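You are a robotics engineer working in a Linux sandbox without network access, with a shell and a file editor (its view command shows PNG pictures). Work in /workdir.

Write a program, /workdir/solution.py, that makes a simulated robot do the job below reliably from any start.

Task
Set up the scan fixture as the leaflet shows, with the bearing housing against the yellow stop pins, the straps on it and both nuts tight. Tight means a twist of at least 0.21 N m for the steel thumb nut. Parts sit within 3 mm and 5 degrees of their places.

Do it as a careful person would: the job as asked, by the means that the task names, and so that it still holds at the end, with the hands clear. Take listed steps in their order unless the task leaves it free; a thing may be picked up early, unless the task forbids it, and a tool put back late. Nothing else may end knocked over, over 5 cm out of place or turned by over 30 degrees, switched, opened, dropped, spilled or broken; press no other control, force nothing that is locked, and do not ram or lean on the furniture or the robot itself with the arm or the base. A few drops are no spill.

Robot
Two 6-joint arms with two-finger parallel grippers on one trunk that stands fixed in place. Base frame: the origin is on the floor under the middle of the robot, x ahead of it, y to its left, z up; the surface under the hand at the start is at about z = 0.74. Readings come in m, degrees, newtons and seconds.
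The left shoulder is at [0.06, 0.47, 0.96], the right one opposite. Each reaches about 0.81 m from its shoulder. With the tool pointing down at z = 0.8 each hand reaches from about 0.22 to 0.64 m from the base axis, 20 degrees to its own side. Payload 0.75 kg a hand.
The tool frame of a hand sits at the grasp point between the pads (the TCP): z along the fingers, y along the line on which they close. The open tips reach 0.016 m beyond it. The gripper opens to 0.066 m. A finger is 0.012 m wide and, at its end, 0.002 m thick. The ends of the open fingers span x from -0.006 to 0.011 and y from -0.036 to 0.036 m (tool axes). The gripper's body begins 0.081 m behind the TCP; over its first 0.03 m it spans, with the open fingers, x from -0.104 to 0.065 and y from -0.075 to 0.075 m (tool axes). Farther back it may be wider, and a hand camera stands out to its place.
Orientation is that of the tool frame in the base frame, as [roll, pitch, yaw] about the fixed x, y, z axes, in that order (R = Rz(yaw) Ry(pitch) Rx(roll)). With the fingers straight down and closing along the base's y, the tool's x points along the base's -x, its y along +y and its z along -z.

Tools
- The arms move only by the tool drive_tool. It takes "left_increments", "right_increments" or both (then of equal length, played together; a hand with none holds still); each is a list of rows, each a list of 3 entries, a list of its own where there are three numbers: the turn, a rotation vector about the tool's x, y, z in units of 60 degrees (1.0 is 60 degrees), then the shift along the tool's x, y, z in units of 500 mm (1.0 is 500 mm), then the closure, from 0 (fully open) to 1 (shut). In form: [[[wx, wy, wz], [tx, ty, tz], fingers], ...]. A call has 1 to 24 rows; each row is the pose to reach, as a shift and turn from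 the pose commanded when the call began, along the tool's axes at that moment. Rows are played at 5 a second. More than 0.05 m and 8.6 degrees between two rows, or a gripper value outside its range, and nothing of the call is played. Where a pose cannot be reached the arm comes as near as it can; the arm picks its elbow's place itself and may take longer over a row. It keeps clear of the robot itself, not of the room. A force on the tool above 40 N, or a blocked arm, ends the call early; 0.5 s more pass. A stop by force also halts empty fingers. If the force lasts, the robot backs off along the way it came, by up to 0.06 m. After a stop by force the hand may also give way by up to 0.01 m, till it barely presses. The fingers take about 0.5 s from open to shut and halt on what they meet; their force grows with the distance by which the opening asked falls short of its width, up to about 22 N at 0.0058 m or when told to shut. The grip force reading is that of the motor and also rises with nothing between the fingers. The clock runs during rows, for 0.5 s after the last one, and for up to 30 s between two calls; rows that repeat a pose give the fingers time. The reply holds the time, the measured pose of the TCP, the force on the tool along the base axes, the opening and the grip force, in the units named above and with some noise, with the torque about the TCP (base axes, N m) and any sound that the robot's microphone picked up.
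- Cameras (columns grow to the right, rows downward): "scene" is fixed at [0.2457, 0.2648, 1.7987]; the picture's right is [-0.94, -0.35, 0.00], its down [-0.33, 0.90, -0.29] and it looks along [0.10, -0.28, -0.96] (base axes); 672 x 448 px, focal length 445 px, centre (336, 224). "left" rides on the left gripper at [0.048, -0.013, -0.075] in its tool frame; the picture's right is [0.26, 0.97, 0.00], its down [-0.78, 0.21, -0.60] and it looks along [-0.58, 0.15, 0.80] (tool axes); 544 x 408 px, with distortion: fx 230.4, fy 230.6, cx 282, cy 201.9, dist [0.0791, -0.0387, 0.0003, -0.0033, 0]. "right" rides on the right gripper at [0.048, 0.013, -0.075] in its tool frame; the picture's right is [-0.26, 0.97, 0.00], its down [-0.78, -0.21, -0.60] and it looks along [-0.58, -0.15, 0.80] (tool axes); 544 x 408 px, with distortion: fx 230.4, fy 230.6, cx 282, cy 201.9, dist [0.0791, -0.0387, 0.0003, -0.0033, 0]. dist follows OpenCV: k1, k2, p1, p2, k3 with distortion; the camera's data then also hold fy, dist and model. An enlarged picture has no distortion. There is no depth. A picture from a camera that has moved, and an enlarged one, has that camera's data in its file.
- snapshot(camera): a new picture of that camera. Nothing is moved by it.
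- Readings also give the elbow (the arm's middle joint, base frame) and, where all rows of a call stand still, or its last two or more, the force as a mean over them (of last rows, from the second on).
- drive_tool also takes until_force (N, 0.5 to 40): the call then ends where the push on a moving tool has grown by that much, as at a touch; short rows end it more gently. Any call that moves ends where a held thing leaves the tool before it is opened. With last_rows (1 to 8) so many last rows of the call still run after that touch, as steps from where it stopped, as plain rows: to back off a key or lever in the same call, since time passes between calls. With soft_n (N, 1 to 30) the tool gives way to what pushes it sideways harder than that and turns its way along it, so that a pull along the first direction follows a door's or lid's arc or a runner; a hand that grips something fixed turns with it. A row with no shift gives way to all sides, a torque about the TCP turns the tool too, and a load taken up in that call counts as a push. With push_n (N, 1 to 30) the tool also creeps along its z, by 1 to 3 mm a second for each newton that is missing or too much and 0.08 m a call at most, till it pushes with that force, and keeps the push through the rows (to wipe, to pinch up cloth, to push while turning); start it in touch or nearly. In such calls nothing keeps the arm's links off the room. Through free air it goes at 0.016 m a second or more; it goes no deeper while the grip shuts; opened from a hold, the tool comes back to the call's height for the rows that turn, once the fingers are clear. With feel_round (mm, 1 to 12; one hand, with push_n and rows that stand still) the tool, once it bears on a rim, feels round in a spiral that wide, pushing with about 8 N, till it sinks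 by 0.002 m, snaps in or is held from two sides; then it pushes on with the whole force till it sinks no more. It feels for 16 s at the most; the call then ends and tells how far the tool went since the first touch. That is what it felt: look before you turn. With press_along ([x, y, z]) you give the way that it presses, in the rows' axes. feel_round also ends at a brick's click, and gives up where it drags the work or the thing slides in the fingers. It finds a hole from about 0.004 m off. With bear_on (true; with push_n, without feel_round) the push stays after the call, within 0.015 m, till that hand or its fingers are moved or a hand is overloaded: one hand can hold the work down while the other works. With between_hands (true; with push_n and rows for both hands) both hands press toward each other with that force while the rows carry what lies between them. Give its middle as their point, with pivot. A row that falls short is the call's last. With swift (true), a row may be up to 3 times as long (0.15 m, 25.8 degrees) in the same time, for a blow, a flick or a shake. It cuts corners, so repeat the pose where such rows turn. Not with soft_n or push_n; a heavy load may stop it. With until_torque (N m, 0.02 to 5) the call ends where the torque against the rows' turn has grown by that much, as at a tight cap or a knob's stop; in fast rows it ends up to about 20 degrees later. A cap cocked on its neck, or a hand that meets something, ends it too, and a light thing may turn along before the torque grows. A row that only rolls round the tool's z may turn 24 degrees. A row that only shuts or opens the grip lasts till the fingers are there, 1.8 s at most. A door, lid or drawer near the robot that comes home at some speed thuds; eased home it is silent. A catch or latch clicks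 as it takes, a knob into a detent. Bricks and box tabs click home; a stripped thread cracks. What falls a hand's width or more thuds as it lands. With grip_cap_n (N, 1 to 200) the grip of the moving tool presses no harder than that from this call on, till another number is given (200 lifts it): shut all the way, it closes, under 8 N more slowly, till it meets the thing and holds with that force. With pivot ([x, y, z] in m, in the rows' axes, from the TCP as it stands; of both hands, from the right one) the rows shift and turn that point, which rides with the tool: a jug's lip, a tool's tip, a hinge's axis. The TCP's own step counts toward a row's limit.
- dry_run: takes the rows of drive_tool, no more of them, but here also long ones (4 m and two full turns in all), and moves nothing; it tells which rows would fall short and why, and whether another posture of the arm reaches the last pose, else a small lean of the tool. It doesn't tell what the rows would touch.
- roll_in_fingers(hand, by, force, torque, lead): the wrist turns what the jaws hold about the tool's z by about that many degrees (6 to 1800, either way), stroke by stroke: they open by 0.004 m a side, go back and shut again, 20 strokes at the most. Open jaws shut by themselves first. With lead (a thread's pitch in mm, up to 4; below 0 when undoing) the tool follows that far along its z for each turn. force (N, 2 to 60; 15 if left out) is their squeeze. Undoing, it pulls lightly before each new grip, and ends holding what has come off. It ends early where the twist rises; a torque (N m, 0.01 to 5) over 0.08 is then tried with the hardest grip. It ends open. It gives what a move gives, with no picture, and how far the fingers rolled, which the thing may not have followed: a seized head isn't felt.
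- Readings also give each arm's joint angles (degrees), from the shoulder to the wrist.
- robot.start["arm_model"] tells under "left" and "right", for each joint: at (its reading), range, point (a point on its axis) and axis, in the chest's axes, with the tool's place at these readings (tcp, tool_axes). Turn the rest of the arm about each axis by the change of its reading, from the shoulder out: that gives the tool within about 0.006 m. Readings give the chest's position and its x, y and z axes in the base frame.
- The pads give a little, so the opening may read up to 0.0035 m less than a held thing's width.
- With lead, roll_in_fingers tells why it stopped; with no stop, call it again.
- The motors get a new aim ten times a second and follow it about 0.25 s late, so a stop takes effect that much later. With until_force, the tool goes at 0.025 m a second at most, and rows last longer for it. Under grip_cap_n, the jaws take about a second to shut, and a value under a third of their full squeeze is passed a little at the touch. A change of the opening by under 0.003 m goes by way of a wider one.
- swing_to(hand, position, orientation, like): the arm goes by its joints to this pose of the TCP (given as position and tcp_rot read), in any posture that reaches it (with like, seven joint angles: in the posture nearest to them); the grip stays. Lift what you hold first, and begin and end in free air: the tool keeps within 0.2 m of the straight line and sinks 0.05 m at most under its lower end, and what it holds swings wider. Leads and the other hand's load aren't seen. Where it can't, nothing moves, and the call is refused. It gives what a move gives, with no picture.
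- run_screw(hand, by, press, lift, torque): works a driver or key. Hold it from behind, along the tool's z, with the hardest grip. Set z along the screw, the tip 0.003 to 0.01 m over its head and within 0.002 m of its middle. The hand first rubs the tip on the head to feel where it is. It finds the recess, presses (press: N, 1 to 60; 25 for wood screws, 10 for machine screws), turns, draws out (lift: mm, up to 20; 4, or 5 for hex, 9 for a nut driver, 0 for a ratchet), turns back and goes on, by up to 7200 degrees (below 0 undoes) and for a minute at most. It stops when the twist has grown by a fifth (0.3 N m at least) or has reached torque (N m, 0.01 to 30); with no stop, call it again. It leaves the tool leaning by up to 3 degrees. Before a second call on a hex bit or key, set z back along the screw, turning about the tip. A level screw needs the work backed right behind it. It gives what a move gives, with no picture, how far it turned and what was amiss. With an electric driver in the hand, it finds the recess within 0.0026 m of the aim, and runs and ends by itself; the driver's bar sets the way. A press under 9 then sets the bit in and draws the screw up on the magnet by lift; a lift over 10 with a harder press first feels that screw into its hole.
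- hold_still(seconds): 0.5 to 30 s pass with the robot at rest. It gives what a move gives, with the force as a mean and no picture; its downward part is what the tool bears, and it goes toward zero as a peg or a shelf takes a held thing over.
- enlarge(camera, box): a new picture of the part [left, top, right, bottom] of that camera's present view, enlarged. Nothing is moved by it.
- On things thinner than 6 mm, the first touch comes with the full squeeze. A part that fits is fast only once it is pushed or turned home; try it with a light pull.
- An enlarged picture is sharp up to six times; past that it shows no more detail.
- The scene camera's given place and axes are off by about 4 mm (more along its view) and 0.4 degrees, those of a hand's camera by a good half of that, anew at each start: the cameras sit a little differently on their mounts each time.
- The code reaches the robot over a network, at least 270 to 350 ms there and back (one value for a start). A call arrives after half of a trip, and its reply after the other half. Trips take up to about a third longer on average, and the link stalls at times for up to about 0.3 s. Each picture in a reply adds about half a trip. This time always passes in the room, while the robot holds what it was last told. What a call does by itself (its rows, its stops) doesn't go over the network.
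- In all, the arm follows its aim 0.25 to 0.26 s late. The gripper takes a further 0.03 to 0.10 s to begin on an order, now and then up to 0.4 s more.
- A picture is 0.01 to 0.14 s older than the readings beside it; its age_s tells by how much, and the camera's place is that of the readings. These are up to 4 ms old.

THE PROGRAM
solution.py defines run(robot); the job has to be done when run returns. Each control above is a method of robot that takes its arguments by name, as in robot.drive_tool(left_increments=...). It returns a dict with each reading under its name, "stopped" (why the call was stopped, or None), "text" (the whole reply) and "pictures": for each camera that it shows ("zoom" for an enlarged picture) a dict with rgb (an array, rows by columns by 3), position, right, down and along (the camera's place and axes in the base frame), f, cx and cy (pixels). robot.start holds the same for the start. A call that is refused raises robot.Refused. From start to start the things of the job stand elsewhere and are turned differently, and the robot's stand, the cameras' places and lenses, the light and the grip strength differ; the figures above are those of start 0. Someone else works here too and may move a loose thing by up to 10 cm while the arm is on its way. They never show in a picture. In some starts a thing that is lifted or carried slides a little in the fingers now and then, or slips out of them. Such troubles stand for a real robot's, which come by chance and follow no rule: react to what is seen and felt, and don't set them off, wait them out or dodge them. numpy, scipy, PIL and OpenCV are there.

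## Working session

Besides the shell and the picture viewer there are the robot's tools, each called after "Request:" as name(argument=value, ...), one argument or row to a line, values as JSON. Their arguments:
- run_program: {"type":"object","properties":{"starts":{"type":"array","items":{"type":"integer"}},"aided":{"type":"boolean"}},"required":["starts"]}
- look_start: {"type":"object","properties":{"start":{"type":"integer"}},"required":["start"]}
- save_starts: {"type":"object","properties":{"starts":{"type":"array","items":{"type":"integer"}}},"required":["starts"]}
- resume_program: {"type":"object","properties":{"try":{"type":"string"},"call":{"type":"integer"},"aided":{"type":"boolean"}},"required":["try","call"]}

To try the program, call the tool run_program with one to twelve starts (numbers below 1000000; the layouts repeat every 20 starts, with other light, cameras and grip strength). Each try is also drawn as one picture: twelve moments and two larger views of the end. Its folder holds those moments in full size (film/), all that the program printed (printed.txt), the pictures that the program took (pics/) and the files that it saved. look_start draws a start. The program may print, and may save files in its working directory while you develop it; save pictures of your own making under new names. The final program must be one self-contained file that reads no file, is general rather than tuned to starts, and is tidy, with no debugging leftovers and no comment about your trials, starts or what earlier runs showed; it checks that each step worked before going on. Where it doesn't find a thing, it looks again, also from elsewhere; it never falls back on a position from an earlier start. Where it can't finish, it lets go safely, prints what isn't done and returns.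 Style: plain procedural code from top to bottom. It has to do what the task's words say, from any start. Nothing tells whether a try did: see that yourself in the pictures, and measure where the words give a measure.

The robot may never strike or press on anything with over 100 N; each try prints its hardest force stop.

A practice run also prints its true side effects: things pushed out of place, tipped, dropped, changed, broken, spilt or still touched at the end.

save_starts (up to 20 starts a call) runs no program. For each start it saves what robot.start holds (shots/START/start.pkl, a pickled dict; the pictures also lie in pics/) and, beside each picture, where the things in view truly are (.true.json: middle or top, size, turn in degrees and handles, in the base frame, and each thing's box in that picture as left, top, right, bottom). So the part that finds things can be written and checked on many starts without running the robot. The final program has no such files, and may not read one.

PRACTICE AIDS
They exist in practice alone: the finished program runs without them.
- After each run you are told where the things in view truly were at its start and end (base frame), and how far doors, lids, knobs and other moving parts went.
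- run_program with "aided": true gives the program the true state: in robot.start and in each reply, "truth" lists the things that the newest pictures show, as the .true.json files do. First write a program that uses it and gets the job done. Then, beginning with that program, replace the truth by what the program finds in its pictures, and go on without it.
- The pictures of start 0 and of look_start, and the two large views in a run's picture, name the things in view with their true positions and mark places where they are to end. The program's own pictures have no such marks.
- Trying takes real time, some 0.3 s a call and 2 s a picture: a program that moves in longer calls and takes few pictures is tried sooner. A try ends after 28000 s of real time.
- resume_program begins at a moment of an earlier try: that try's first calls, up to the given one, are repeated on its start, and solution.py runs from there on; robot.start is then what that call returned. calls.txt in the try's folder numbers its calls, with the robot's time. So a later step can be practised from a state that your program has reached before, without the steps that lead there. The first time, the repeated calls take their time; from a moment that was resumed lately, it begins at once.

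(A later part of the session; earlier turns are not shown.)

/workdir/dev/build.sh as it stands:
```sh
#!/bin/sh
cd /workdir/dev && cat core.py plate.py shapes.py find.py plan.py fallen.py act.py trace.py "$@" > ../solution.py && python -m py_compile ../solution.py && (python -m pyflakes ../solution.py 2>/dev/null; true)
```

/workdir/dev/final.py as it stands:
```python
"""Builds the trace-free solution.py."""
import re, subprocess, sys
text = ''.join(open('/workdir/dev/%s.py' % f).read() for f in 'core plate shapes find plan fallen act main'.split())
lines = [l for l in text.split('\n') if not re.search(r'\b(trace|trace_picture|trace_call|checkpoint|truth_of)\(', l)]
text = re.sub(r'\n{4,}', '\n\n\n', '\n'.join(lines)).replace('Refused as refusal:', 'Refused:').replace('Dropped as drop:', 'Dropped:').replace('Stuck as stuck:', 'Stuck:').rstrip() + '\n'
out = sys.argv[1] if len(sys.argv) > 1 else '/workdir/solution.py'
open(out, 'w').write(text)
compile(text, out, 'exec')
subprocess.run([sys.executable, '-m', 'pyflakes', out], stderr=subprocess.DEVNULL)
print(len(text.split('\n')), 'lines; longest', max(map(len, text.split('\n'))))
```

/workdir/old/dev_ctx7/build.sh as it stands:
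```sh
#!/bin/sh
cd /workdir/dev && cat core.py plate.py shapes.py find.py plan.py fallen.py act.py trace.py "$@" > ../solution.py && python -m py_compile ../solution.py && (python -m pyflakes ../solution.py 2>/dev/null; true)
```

```bash
cd /workdir/dev && cat find.py plan.py
```

```text
# ---------------------------------------------------------------- finding parts

EDGE_CONTRAST = 0.35


def seen_edges(picture, part, floor, others):
    """The part's edge points that the picture can show, their normals in it, and their number with nothing in the way."""
    place, axes = part['pose']
    eye = picture['pose'][0]
    points, ways = outline(SHAPES[part['kind']], (eye - place) @ axes)
    points, ways = place + points @ axes.T, ways @ axes.T
    facing = (points[:, 2] > floor - 0.0003) & ~blocked(points, eye, [part])
    if picture['camera'] in SIDE and S[picture['camera']]['held']:
        facing &= ~behind_fingers(picture, points, 2 * SHAPES[part['kind']]['radius'])
    keep = facing & ~blocked(points, eye, others)
    along = project(picture, points[keep] + ways[keep] * 1e-4) - project(picture, points[keep])
    return points[keep], unit(along)[:, ::-1] * [1, -1], facing.sum()


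def edge_steps(picture, pixels, normals, width):
    """How much the colour changes across each of these places."""
    change = sample(picture['edges'], pixels + normals * width) - sample(picture['edges'], pixels - normals * width)
    return np.linalg.norm(change, axis=-1)


def nearest_edges(picture, pixels, normals, reach):
    """How far along its normal each place is from an edge of the picture, whether it has one and whether it is seen."""
    steps = np.linspace(-reach, reach, 17)
    slope = edge_steps(picture, pixels[:, None] + normals[:, None] * steps[:, None], normals[:, None], 1.0)
    seen, slope = np.isfinite(slope).all(1), np.nan_to_num(slope)
    peaks = (slope[:, 1:-1] >= np.maximum(slope[:, :-2], slope[:, 2:])) * slope[:, 1:-1]
    best = (peaks * np.exp(-(steps[1:-1] / reach) ** 2)).argmax(1)
    before, at, after = (slope[np.arange(len(best)), best + k] for k in range(3))
    offset = steps[best + 1] + reach / 8 * np.clip(0.5 * (before - after) / (before - 2 * at + after - 1e-9), -1, 1)
    return offset, seen & (peaks.max(1) > EDGE_CONTRAST), seen


def locate(pictures, part, spread, floor, frame=np.eye(3), pivot=None, instead=None):
    """Fits the part to the pictures, within a spread of shifts and turns along the frame's axes.

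    Returns the part with its new pose and the share of its edges that were found ('match')."""
    spread, (place, axes) = np.array(spread, float), part['pose']
    pivot = place if pivot is None else pivot
    others = [thing for thing in S['things'] if thing is not part and thing is not instead]
    draws = np.random.default_rng(0)

    def moved(changes, points):
        turns = Rotation.from_rotvec(changes[:, 3:] @ frame.T).as_matrix()
        return pivot + (changes[:, :3] @ frame.T)[:, None] + (points - pivot) @ turns.transpose(0, 2, 1)

    def changed(change):
        return dict(part, pose=(moved(change[None], place[None])[0, 0], rot(frame @ change[3:]) @ axes))

    def views(change, changes):
        """For each picture: its pixels per metre, the edges' pixels under the changes, their normals and number."""
        found = changed(change)
        for picture in pictures:
            points, normals, count = seen_edges(picture, found, floor, others)
            if len(points) >= 20:
                points = place + (points - found['pose'][0]) @ rot(frame @ change[3:])
                scale = picture['f'] / np.linalg.norm(place - picture['pose'][0])
                yield picture, scale, project(picture, moved(changes, points)), normals, count

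    change = np.zeros(6)
    for share, width in ((1, 0.0013), (0.35, 0.0008), (0.12, 0.0005)):
        changes = change + draws.uniform(-1, 1, (800, 6)) * spread * share
        steps = [edge_steps(picture, pixels, normals, max(width * scale, 1.0))
                 for picture, scale, pixels, normals, _ in views(change, changes)]
        if not steps:
            return dict(part, match=0.0)
        steps = np.hstack(steps)
        merit = np.nan_to_num(steps / (steps + 1.5), nan=0.2).mean(1) - 0.01 * ((changes / spread) ** 2).sum(1)
        change = changes[merit.argmax()]
    for reach in (0.001, 0.0007, 0.0005, 0.0005):
        rows, expected = [], 0
        for picture, scale, pixels, normals, count in views(change, np.vstack([change, change + np.diag(spread) * 1e-3])):
            offset, good, seen = nearest_edges(picture, pixels[0], normals, max(reach * scale, 2.0))
            slopes = ((pixels[1:] - pixels[0]) * normals).sum(2).T * 1e3
            rows.append(np.c_[offset, slopes][good] / max(SHAPES[part['kind']]['rough'] * scale, 0.5))
            expected += max(seen.sum(), 0.6 * count)
        if not rows:
            return dict(part, match=0.0)
        offset, slopes, step = np.vstack(rows)[:, 0], np.vstack(rows)[:, 1:], np.zeros(6)
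        for _ in range(4):
            weight = 1 / (1 + (offset - slopes @ step) ** 2) / 9
            step = np.linalg.solve(slopes.T @ (slopes * weight[:, None]) + 4 * np.eye(6),
                                   slopes.T @ (offset * weight) - 4 * change / spread)
        change = change + step * spread
    return dict(changed(change), match=(np.abs(offset - slopes @ step) < 1.5).sum() / expected)


def colours(picture, part, inner, outer):
    """The colours of a ring on the part's top face."""
    place, axes = part['pose']
    ring = circle(16) * np.linspace(inner, outer, 3)[:, None, None] + UP * SHAPES[part['kind']]['top']
    values = sample(picture['image'], project(picture, place + ring.reshape(-1, 3) @ axes.T))
    return np.median(np.nan_to_num(values), 0) + 3


def green_bar(picture, pose):
    """How much of a strap's bar in this pose the picture shows as green."""
    face = block((0.015, -0.007, 0.0085), (0.047, 0.007, 0.0085), 0.004)
    red, green, _ = sample(picture['image'], project(picture, pose[0] + face @ pose[1].T), 0).T
    return np.mean(green > 1.2 * red + 3)


def has_hue(kind, colour):
    red, green, blue = colour
    hues = {'standoff': red > 1.4 * green, 'pin': blue < 0.6 * green and green > 0.65 * red, 'strap': green > 1.2 * red}
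    return hues.get(kind, colour.min() > 0.65 * colour.max())


def looks_right(picture, part):
    """Whether the top of a standing part has the colours of its kind."""
    kind = part['kind']
    inner, outer = {'post': (0.0052, 0.008), 'pin': (0, 0.006), 'button': (0, 0.004), 'standoff': (0.006, 0.008),
                    'housing': (0.018, 0.02)}.get(kind, (0.0065, 0.01))
    face, middle = colours(picture, part, inner, outer), colours(picture, part, 0, 0.0025)
    if kind == 'post':
        return middle.mean() > 1.3 * face.mean()
    marks = {'standoff': middle.max() < 0.8 * face[0], 'pin': True, 'strap': green_bar(picture, part['pose']) > 0.6,
             'sleeve': middle.mean() < face.mean() < 0.55 * picture['bright']}
    return has_hue(kind, face) and marks.get(kind, face.mean() > 0.3 * picture['bright'])


def round_tops(picture, kind, floor, middle):
    """Places near the middle where the picture shows circles like those on top of such a part."""
    form = SHAPES[kind]
    radii = [form['radius'], *form['marks'][:, 0], *form['bore'][:1, 0]] + [0.005] * (kind == 'button')
    step = 0.0008
    grid = level_grid(np.r_[middle[:2], floor + form['top']], (0.22, 0.22), step)
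    top = sample(picture['edges'], project(picture, grid))
    along, across = (np.nan_to_num(cv2.Sobel(top, -1, dx, 1 - dx, scale=0.25)) for dx in (0, 1))
    power = (along ** 2 + across ** 2).sum(2)
    twice = ((along ** 2 - across ** 2).sum(2) / (power + 0.7), (2 * along * across).sum(2) / (power + 0.7))
    half = int(form['radius'] / step) + 3
    x, y = np.mgrid[-half:half + 1, -half:half + 1]
    band = sum(np.exp(-(np.hypot(x, y) - radius / step) ** 2) / radius for radius in radii)
    score = sum(cv2.filter2D(field, -1, band / band.sum() * wave(2 * np.arctan2(y, x)))
                for field, wave in zip(twice, (np.cos, np.sin)))
    peaks = np.argwhere((score > 0.22) & (score >= cv2.dilate(score, np.ones((13, 13)))))
    return [np.r_[grid[i, j, :2], floor] for i, j in sorted(peaks, key=lambda p: -score[tuple(p)])[:25]]


def best_turn(pictures, kind, pose):
    """The pose of a strap or the housing, turned about its own axis to where it fits the pictures best."""
    def merit(picture, turned):
        points, normals, _ = seen_edges(picture, dict(kind=kind, pose=turned), pose[0][2] - 0.02, [])
        steps = edge_steps(picture, project(picture, points), normals, 2.5)
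        colour = green_bar(picture, turned) if kind == 'strap' else 0
        return np.nan_to_num(steps / (steps + 1.5), nan=0.2).mean() + colour

    angles = np.radians(np.arange(0, 90, 2) if kind == 'housing' else np.arange(0, 360, 5))
    return max(((pose[0], pose[1] @ about_z(angle)) for angle in angles),
               key=lambda turned: sum(merit(picture, turned) for picture in pictures))


def confirm(picture, part, reach, instead=None):
    """The part, fitted within reach of its supposed place at the same height, if the picture shows it there."""
    kind, pose = part['kind'], part['pose']
    turn = 1e-6 if SHAPES[kind]['box'] is None and stands(pose) else 0.12
    found = locate([picture], part, [reach, reach, 0.0005, 1e-6, 1e-6, turn], floor_under(kind, pose), instead=instead)
    return found if found['match'] > 0.5 and (not stands(pose) or looks_right(picture, found)) else None


def loose(kind):
    return [thing for thing in S['things'] if thing['kind'] == kind and thing['state'] == 'loose']


def forget(part):
    S['things'] = [thing for thing in S['things'] if thing is not part]


def missing(kind):
    return STOCK[kind] - sum(thing['kind'] == kind for thing in S['things'])


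def out_of_bounds(places):
    """Whether places lie on the leaflet, whose drawings look like parts, or beyond the arms' reach."""
    return places[..., 0] > np.where(np.abs(places[..., 1]) < 0.28, 0.736, 0.8)


def take_stock(picture, kind, middle):
    """Notes the parts of this kind that stand in a rack or on the table in the picture."""
    floor = RACK if SHAPES[kind]['foot'] < 0 else TABLE
    for place in round_tops(picture, kind, floor, middle):
        part = dict(kind=kind, pose=(place, np.eye(3)), state='loose', seen=S['reply']['t'])
        known = [thing for thing in S['things'] if np.linalg.norm((thing['pose'][0] - place)[:2]) < 0.015]
        same = next((thing for thing in known if thing['kind'] == kind and thing['state'] == 'loose'), None)
        if (known and not same) or out_of_bounds(place) or block_gaps(place[None] + UP * 0.002).min() < 0.001:
            continue
        if kind != 'strap' and not looks_right(picture, part):
            continue
        if kind == 'strap' and np.subtract(*colours(picture, part, 0.0065, 0.01)[:2]) > 0:
            continue
        if SHAPES[kind]['box'] is not None:
            part['pose'] = best_turn([picture], kind, part['pose'])
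        found = confirm(picture, part, 0.002, same)
        if found and same:
            same.update(found)
        elif found and (missing(kind) > 0 or found['match'] > 0.6):
            trace('found', kind, found['pose'][0] * 1000, round(found['match'], 2))
            S['things'].append(found)
            if missing(kind) < 0:
                forget(min(loose(kind), key=lambda thing: (thing['seen'], thing['match'])))


# ---------------------------------------------------------------- the leaflet's steps

STOCK = {'post': 4, 'pin': 3, 'standoff': 3, 'sleeve': 2, 'strap': 2, 'housing': 1, 'nut': 2, 'button': 3}
STUDS = [PLATE + [-0.04, 0.1, 0], PLATE + [-0.04, -0.1, 0]]
PIN_CELLS = ((2, 1), (1, 2), (2, -1))
NUT_TRAVEL = 0.0075


def hole(row, column):
    return HOLES[GRID.index((row, column))]


def seats():
    """The leaflet's steps in their order, as a kind of part and the pose in which it is to sit."""
    red = [hole(1, 0), hole(-1, -1), hole(-1, 1)]
    steps = [('standoff', upright(place)) for place in red]
    steps += [('button', upright(place + UP * SHAPES['standoff']['top'])) for place in red]
    steps += [('pin', upright(hole(*cell))) for cell in PIN_CELLS]
    steps += [('sleeve', upright(stud)) for stud in STUDS]
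    steps += [('housing', upright(PLATE + [0.001, 0.001, SHAPES['standoff']['top'] + SHAPES['button']['top']]))]
    steps += [('strap', upright(stud + UP * SHAPES['sleeve']['top'], -np.sign(stud[1]) * np.pi / 2)) for stud in STUDS]
    steps += [('nut', upright(stud + UP * (SHAPES['sleeve']['top'] + SHAPES['strap']['top'] + NUT_TRAVEL))) for stud in STUDS]
    return steps + [('post', upright(hole(*cell))) for cell in ((2, 3), (-2, 3), (2, -3), (-2, -3))]


def note_fixed_things():
    S['things'] += [dict(kind='stud', pose=upright(stud), state='fixed') for stud in STUDS]
    S['blocks'].append((PLATE - UP * 0.01, np.eye(3), np.array([0.105, 0.145, 0.01])))


def note_rack(kinds):
    places = np.array([part['pose'][0] for kind in kinds for part in loose(kind)])
    middle, size, angle = cv2.minAreaRect(places[:, :2].astype(np.float32))
    S['blocks'].append((np.r_[middle, RACK - 0.015], about_z(np.radians(angle)), np.r_[np.add(size, 0.054) / 2, 0.015]))
    S['rack_holes'] += list(places)


# ---------------------------------------------------------------- planning grips

# Where a part is gripped: the height on the part, and the place on the pads (tool x and z) that its axis crosses.
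GRIPS = {'post': (0.030, 0.002, 0.008), 'pin': (0.032, 0.002, 0.005), 'standoff': (0.015, 0.002, 0.007),
         'sleeve': (0.030, 0.002, 0.005), 'strap': (0.005, 0.003, 0.012), 'housing': (0.0335, 0.002, 0.007),
         'nut': (0.012, 0.0, 0.006), 'button': (0.005, 0.003, 0.012)}
BODY_POINTS = np.vstack([block(low, high, 12) for low, high in BODY]) / 1000
FAN = np.radians(sorted(range(-170, 181, 10), key=abs))
TABLE_SPOTS = ((0.38, 0), (0.34, -0.03), (0.39, -0.06), (0.34, -0.1), (0.33, 0.03), (0.38, 0.07))
WANTED_ROOM = 0.012
REGRIP_COST = 2.0
CLEAR_HEIGHT = 0.85
TIPPING = np.radians(68)


def box_gap(points, low, high):
    beyond = np.maximum(low - points, points - high)
    return np.linalg.norm(np.maximum(beyond, 0), axis=-1) + np.minimum(beyond.max(-1), 0)


def block_gaps(points):
    """Distances of points from the plate and the racks."""
    return np.array([box_gap((points - place) @ axes, -half, half) for place, axes, half in S['blocks']])


def thing_gaps(points, thing):
    form, (place, axes) = SHAPES[thing['kind']], thing['pose']
    local = (points - place) @ axes
    flat = np.stack([np.hypot(local[:, 0], local[:, 1]), local[:, 2]], 1)
    gaps = box_gap(flat, np.array([-1, 0]), np.array([form['radius'], form['top']]))
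    return gaps if form['box'] is None else np.minimum(gaps, box_gap(local, *form['box']))


def room_round(points, part, floor):
    """How far points over this floor are from all things but the part, and from the sides of the plate and the racks."""
    gaps = [thing_gaps(points, thing).min() for thing in S['things'] if thing is not part]
    return min(gaps + [block_gaps(points).min() if floor < PLATE[2] - 0.003 else np.inf])


def opening_for(kind):
    return min(2 * SHAPES[kind]['radius'] + (0.03 if kind == 'housing' else 0.016), FULL_OPENING)


@functools.cache
def gripper_points(opening):
    finger = np.vstack(finger_points(opening))
    return np.vstack([finger, finger * [1, -1, 1], BODY_POINTS])


def grip_pose(kind, pose, axes):
    """The tool pose with these axes that grips a part, with the fingertips clear of what it rests on."""
    height, x, z = GRIPS[kind] if stands(pose) else (max(GRIPS[kind][0], 0.007 * (kind == 'button')), 0.003, 0.012)
    place = pose[0] + pose[1][:, 2] * height - axes @ [x, 0, z]
    tips = place[2] + max(axes[2, 0], 0) * -0.002 + min(axes[2, 0], 0) * 0.009 + axes[2, 2] * 0.016
    return raised((place, axes), max(floor_under(kind, pose) + 0.001 + abs(axes[2, 1]) * opening_for(kind) / 2 - tips, 0))


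def on_stud(place):
    return any(np.linalg.norm((place - stud)[:2]) < 0.006 for stud in STUDS)


def rise_for(kind, pose):
    """How far a part must be lifted to come off its stud or out of its hole."""
    if not stands(pose):
        return 0.0
    return PLATE[2] + SHAPES['stud']['top'] - pose[0][2] if on_stud(pose[0]) else -SHAPES[kind]['foot']


def grip_cost(hand, part, pose, axes, bound):
    """What speaks against gripping the part in this pose with these axes; infinite if it can't be done within the bound."""
    kind, place = part['kind'], pose[0]
    lean, off = np.arccos(np.clip(-axes[2, 2], -1, 1)), wrap(heading_of(axes) - bearing(hand, place))
    cost = 1.5 * lean ** 2 + 0.1 * off ** 2 + min(lean * off, 1.3, key=abs) ** 2
    if cost > bound or lean > 1.35 or abs(axes[2, 1]) > 0.5 or abs(off) > 2.65:
        return np.inf
    tool = grip_pose(kind, pose, axes)
    if np.linalg.norm(tool[0] - axes[:, 2] * HAND - shoulder(hand)) > REACH - HAND + 0.005:
        return np.inf
    q = joints_for(hand, *tool)
    effort = max(strain(q), strain(joints_for(hand, *raised(tool, rise_for(kind, pose) + 0.01))))
    cost += 2.2 * effort ** 3
    if cost > bound or effort > 1 or q[2] > 2.6 or not 0.4 < q[4] < 2.0 or abs(q[3]) > 2.2 or abs(q[5]) > 2.8:
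        return np.inf
    points = tool[0] + gripper_points(opening_for(kind)) @ axes.T
    cost += 100 * (points[:, 0] - 0.725 - 0.2 * (points[:, 2] - TABLE))[np.abs(points[:, 1]) < 0.35].max(initial=0)
    cost += 100 * (0.215 - points[:, 0]).max(initial=0)
    cost += 2 * sum(np.abs(tool[0] - failed[0]).max() < 0.008 and np.abs(axes - failed[1]).max() < 0.25
                    for failed in S['failed_grips'])
    on_table = floor_under(kind, pose) < PLATE[2] - 0.003
    room = points[-len(BODY_POINTS):, 2].min() - (TABLE + 0.004 if on_table else RACK)
    points = points[points[:, 2] < CLEAR_HEIGHT]
    for thing in S['things']:
        if thing is not part and 0.008 < np.linalg.norm((thing['pose'][0] - place)[:2]) < 0.22:
            beside = thing['kind'] == 'housing' and place[2] > thing['pose'][0][2] + 0.003
            room = thing_gaps(points + UP * WANTED_ROOM * beside, thing).min(initial=room)
    if on_table:
        room = block_gaps(points).min(initial=room)
    return cost + 3 * max(1 - room / WANTED_ROOM, 0) ** 2 if room > 0.001 else np.inf


def cheapest_grip(hand, part, pose, grip, bound=np.inf):
    """The cost and the tool axes for a grip given in the part's frame; a round part may be turned about its own axis."""
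    choices, best = [pose[1]], (np.inf, None)
    if SHAPES[part['kind']]['box'] is None:
        axis = pose[1][:, 2]
        lying = abs(axis[2]) < 0.9
        across = unit(np.cross(UP, axis) if lying else np.cross(axis, about_z(bearing(hand, pose[0]))[:, 0]))
        frame = np.stack([np.cross(across, axis), across, axis], 1)
        choices = [frame @ about_z(angle) for angle in ((0, np.pi) if lying else FAN)]
    for axes in choices:
        cost = grip_cost(hand, part, pose, axes @ grip, min(bound, best[0]))
        if cost < best[0]:
            best = cost, axes @ grip
    return best


def grips_for(hand, kind, start, final):
    """Tool axes in the part's own frame, each with what speaks against it."""
    leans = np.arange(0, 58, 3) if stands(start) else np.arange(-180, 180, 4)
    turns = [(0, 0)]
    if kind == 'housing':
        turns = [(0, bearing(hand, start[0]) - yaw_of(start) + angle) for angle in FAN[:19]]
    if kind == 'strap':
        askew = np.radians([0] + [10, -10, 20, -20] * stands(start) + [30, -30, 40, -40] * (stands(start) and not final))
        turns = [(4 * angle ** 2, flip + angle) for angle in askew for flip in (0, np.pi)]
    return [(cost, tool_axes(turn, lean)) for lean in np.radians(leans) for cost, turn in turns]


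def best_leg(starts, goals, bound=np.inf):
    """The best single carry of a part from one of its starts to one of the goals, each given with its further cost.

    Returns the whole cost, the part, the hand, the tool axes for taking and for putting, and the goal."""
    best = (np.inf,)
    for (part, start), hand, final in itertools.product(starts, SIDE, (True, False)):
        ends = [(onward, end) for onward, end in sorted(goals, key=lambda goal: goal[0]) if (onward == 0) == final
                and max(np.linalg.norm(pose[0] - shoulder(hand)) for pose in (start, end)) < REACH]
        for cost, grip in grips_for(hand, part['kind'], start, final) if ends else []:
            taking, take_axes = cheapest_grip(hand, part, start, grip, bound - cost - ends[0][0])
            for onward, end in ends:
                if cost + taking + onward >= bound:
                    break
                putting, put_axes = cheapest_grip(hand, part, end, grip, bound - cost - taking - onward)
                if cost + taking + onward + putting < bound:
                    bound = cost + taking + onward + putting
                    best = bound, part, hand, take_axes, put_axes, end
    return best


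def resting_places(part, tilt=0.0):
    """Free poses in which a part can rest between two grips, upright or tilted so far about its own y."""
    kind, form = part['kind'], SHAPES[part['kind']]
    places = [np.array([x, y, TABLE]) for x, y in TABLE_SPOTS]
    if form['foot'] < 0 and not tilt:
        places = list(HOLES[(HOLES[:, 0] < 0.5) & ((HOLE_MARKS == 'plain') | (kind == 'post'))]) + S['rack_holes']
    for place, yaw in itertools.product(places, np.radians(np.arange(0, 360, 45) if kind == 'strap' or tilt else [0])):
        pose = place, about_z(yaw) @ about_y(tilt)
        pose = raised(pose, place[2] - floor_under(kind, pose))
        room = room_round(body_of(dict(part, pose=pose)), part, place[2])
        if room > (0.025 if tilt == TIPPING else 0.008) and (tilt or np.linalg.norm(pose[0] - part['pose'][0]) > 0.01):
            yield pose


def plan_route(parts, seat):
    """The next carry on the best way of one of these parts to the seat.

    A part may rest on the way to change hands or grips; one that has fallen over may also be laid down anew.
    A strap that lies face down is stood on its end, leaning so that it falls face up when it is let go."""
    starts = [(part, part['pose']) for part in parts if best_leg([(part, part['pose'])], [(1, part['pose'])])[1:]]
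    part, goals = parts[0], [(0, seat)]
    best = best_leg(starts, goals)
    for tilt in {'housing': (), 'strap': (0, TIPPING, np.pi)}.get(part['kind'], (0, np.pi / 2)):
        if best[0] < REGRIP_COST or (tilt and np.isfinite(best[0])) or not starts:
            break
        goals += [(REGRIP_COST + (tilt != TIPPING and best_leg([(part, rest)], goals, best[0] - REGRIP_COST)[0]), rest)
                  for rest in resting_places(part, tilt)]
        best = best_leg(starts, goals)
    return best[1:]


def plan_nudge(part):
    """For a part that cannot be gripped as it lies: a hand, its pose with the shut tips at the part, and their stroke.

    The stroke goes into the open, across a part that can roll, and so that a strap on its edge falls face up."""
    body, axis = body_of(part), part['pose'][1][:, 2]
    floor, top = body[:, 2].min(), body[body[:, 2] > body[:, 2].max() - 0.0015].mean(0)
    inward = unit(np.array([0.42, 0.2 * np.sign(top[1]), top[2]]) - top)

    def merit(way):
        across = abs(way @ axis) - 0.4 * way @ axis if part['kind'] == 'strap' else 0.5 * np.linalg.norm(np.cross(way, axis))
        room = min(room_round(body + 0.02 * way, part, floor), 0.015)
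        return room + 0.008 * way @ inward + 0.02 * across + S['draws'].uniform(0, 0.004)

    def cost(choice):
        hand, (place, axes), stroke, worth = choice
        room = min(room_round(end + gripper_points(0) @ axes.T, part, floor) for end in (place, place + stroke))
        effort = max(strain(joints_for(hand, end, axes)) for end in (place, place + stroke))
        return 3 * effort ** 4 + axes[2, 2] - 200 * min(room, 0.005) - 80 * worth

    choices = []
    for worth, way in sorted(((merit(way), way) for way in circle(16)), key=lambda pair: -pair[0])[:7]:
        behind = top - way * (((top - body[body[:, 2] > top[2] - 0.006]) @ way).max() + 0.002)
        for hand, turn, lean in itertools.product(SIDE, FAN[:9] * 2, np.radians(np.arange(0, 50, 8))):
            axes = tool_axes(bearing(hand, top) + turn, lean)
            choices += [(hand, (tip - axes @ [0.003, 0, 0.016] - UP * 0.005, axes), top + way * 0.025 - tip, worth + bonus)
                        for tip, bonus in ((top, 0), (behind, 0.012))]
    return min(choices, key=cost)[:3]
```

```bash
cd /workdir/dev && cat fallen.py
```

```text
# ---------------------------------------------------------------- finding a part that has fallen

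def floor_at(points):
    """The height of the table, the plate, a rack or the housing's flange under each point."""
    flanges = [(place, axes, SHAPES['housing']['box'][1]) for thing in S['things'] if thing['kind'] == 'housing'
               for place, axes in [thing['pose']]]
    heights = np.full(points.shape[:-1], TABLE)
    for place, axes, half in S['blocks'] + flanges:
        over = (np.abs((points - place)[..., :2] @ axes[:2, :2]) < half[:2]).all(-1)
        heights[over] = np.maximum(heights[over], place[2] + half[2])
    return heights


def ways_to_lie(kind):
    """Axes in which such a part may come to rest, each with the depth to which it may sink into a hole."""
    if kind == 'boss':
        tilts = [np.zeros(3), *circle(6) * 0.25]
        return [(rot(tilt), -height) for tilt in tilts for height in np.arange(0.005, 0.065, 0.008)]
    yaws = np.radians(np.arange(0, 360, 15))
    if kind == 'strap':
        return [(rot(UP * yaw) @ rot(tilt), 0) for yaw in yaws for tilt in ((0, 0, 0), (0, 0.4, 0), (0, -0.4, 0), (1.57, 0, 0))]
    ways = [(about_z(yaw) @ about_y(tilt), 0) for yaw in yaws for tilt in np.radians([30, 62, 88, 118])]
    return ways + [(np.eye(3), 0), (np.eye(3), -SHAPES[kind]['foot']), (about_y(np.pi), 0)]


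def hide_known(picture):
    """Takes the edges of the things whose places are known out of the picture."""
    known = np.zeros(picture['rgb'].shape[:2], np.uint8)
    for thing in S['things']:
        if thing['kind'] != 'housing':
            body = body_of(thing)
            pixels = project(picture, body[body[:, 2] > floor_under(thing['kind'], thing['pose']) - 0.001])
            cv2.fillConvexPoly(known, cv2.convexHull(np.clip(pixels, -9000, 9000).astype(np.int32)), 1)
    return dict(picture, edges=np.where(cv2.dilate(known, np.ones((7, 7)))[..., None], np.nan, picture['edges']))


def likely_poses(pictures, kind, middle, half, step):
    """For each way to lie, how well the part's outline falls on edges round the middle, where best, and in which pose."""
    places = level_grid(middle, (half, half), step).reshape(-1, 3)
    guesses = []
    for axes, depth in ways_to_lie(kind):
        body = body_points(kind) @ axes.T
        support = body[np.argsort(body[:, 2], kind='stable')[:len(body) // 2:len(body) // 30]]
        origins = places - body.mean(0)
        origins[:, 2] = (floor_at(origins[:, None] + support) - support[:, 2]).max(1) - depth
        model, merit = np.median(origins, 0), np.where(out_of_bounds(places), -1.0, 0.0)
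        for picture in pictures:
            points, normals, _ = seen_edges(picture, dict(kind=kind, pose=(model, axes)), model[2] + support[0, 2] + depth, [])
            few, scale = slice(None, None, len(points) // 50 + 1), picture['f'] / np.linalg.norm(model - picture['pose'][0])
            pixels = project(picture, origins[:, None] + points[few] - model)
            across, along = (edge_steps(picture, pixels, way, 0.6 * step * scale)
                             for way in (normals[few], normals[few, ::-1] * [1, -1]))
            merit += np.nan_to_num(across / (across + 1.5) - 0.6 * along / (along + 1.5), nan=0.1).mean(1)
        for _ in range(3):
            best = merit.argmax()
            guesses.append((merit[best], places[best], (origins[best], axes)))
            merit[np.linalg.norm(places - places[best], axis=1) < 0.02] = -1
    return sorted(guesses, key=lambda guess: -guess[0])


def misfit(part):
    """How far the part in its pose would float over, or sink into, what is under it; a peg may be in a hole."""
    body = body_of(part)
    heights = body[:, 2] - floor_at(body)
    return max(heights.min(), -np.percentile(heights[body_points(part['kind'])[:, 2] >= 0], 10))


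def body_colour(pictures, part):
    form, (place, axes) = SHAPES[part['kind']], part['pose']
    points = circle(8) * 0.65 * form['radius'] + UP * form['top'] * np.linspace(0.2, 1, 5)[:, None, None]
    values = [sample(picture['image'], project(picture, place + points.reshape(-1, 3) @ axes.T), 0) for picture in pictures]
    return np.median(np.vstack(values), 0) + 3


def doubt(pictures, part):
    """What its place and its colour say against a fit."""
    unlike = not has_hue(part['kind'], body_colour(pictures, part))
    return 50 * max(misfit(part) - 0.002, 0) + out_of_bounds(body_of(part).mean(0)) + 0.25 * unlike


def step_shown(pictures, pose):
    """How clearly a strap in this pose shows the step from boss to bar that only its upper face has; 0 if unseen."""
    arc = circle(60)[np.r_[-6:7]] * np.linspace(0.0095, 0.0145, 21)[:, None, None] + UP * SHAPES['strap']['top']
    steps = []
    for picture in pictures:
        light = np.log(np.median(sample(picture['edges'], project(picture, pose[0] + arc @ pose[1].T))[..., 1], 1) ** 2 + 6)
        if unit(picture['pose'][0] - pose[0]) @ pose[1][:, 2] > 0.35 and np.isfinite(light).all():
            steps.append(np.abs(light[2:] - light[:-2] - np.median(light[2:] - light[:-2])).max() - 0.02)
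    return max(steps, default=0)


def best_fits(pictures, kind, middle, half):
    """Fits of a part of this kind in any pose, at the most likely spots round the middle."""
    spots, fits = [], []
    for _, spot, _ in likely_poses(pictures, kind, middle, half, 0.003):
        if len(spots) < 5 and all(np.linalg.norm(spot - other) > 0.012 for other in spots):
            spots.append(spot)
    for spot in spots:
        for _, _, pose in likely_poses(pictures, kind, spot, 0.01, 0.0012)[:6]:
            part = dict(kind=kind, pose=pose, state='loose', seen=S['reply']['t'], fallen=True)
            for share in (1, 0.4):
                floor, pivot = floor_at(body_of(part)).min(), body_of(part).mean(0)
                part = locate(pictures, part, np.repeat([0.003, 0.3], 3) * share, floor, pivot=pivot)
            fits.append(part)
    return sorted(fits, key=lambda fit: -fit['match'])


def find_housing(pictures, middle, half):
    """The best fit of the housing round the middle, at any height and tilt; it is found by its boss."""
    fits = []
    for boss in best_fits(pictures, 'boss', middle, half):
        if len(fits) < 5 and all(np.linalg.norm(boss['pose'][0] - fit['pose'][0]) > 0.004 for fit in fits):
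            part = dict(boss, kind='housing', pose=best_turn(pictures, 'housing', boss['pose']))
            for share in (1, 0.4):
                part = locate(pictures, part, np.repeat([0.003, 0.08], 3) * share, TABLE, pivot=body_of(boss).mean(0))
            fits.append(part)
    return max(fits, key=lambda fit: fit['match'])


def find_fallen(pictures, kind, middle, half):
    """The best fit of a part of this kind in any pose round the middle."""
    if kind == 'housing':
        return find_housing(pictures, middle, half)
    pictures = [hide_known(picture) for picture in pictures]
    fits = best_fits(pictures, kind, middle, half)
    part = max(fits, key=lambda fit: fit['match'] - doubt(pictures, fit))
    floor = floor_at(body_of(part)).min()
    matches = [locate([picture], part, np.repeat([0.0012, 1e-6], 3), floor)['match'] for picture in pictures]
    part['match'] = sum(matches) / max(np.count_nonzero(matches), 2) - doubt(pictures, part)
    if kind == 'strap':
        place, axes = part['pose']
        over = place + axes[:, 2] * SHAPES[kind]['top'], axes * [1, -1, -1]
        part['pose'] = max(part['pose'], over, key=lambda pose: step_shown(pictures, pose))
    return part
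```

```bash
cd /workdir && dev/build.sh e12.py && python dev/final.py /workdir/old/final_ctx9a.py
```

```text
1975 lines; longest 128
```

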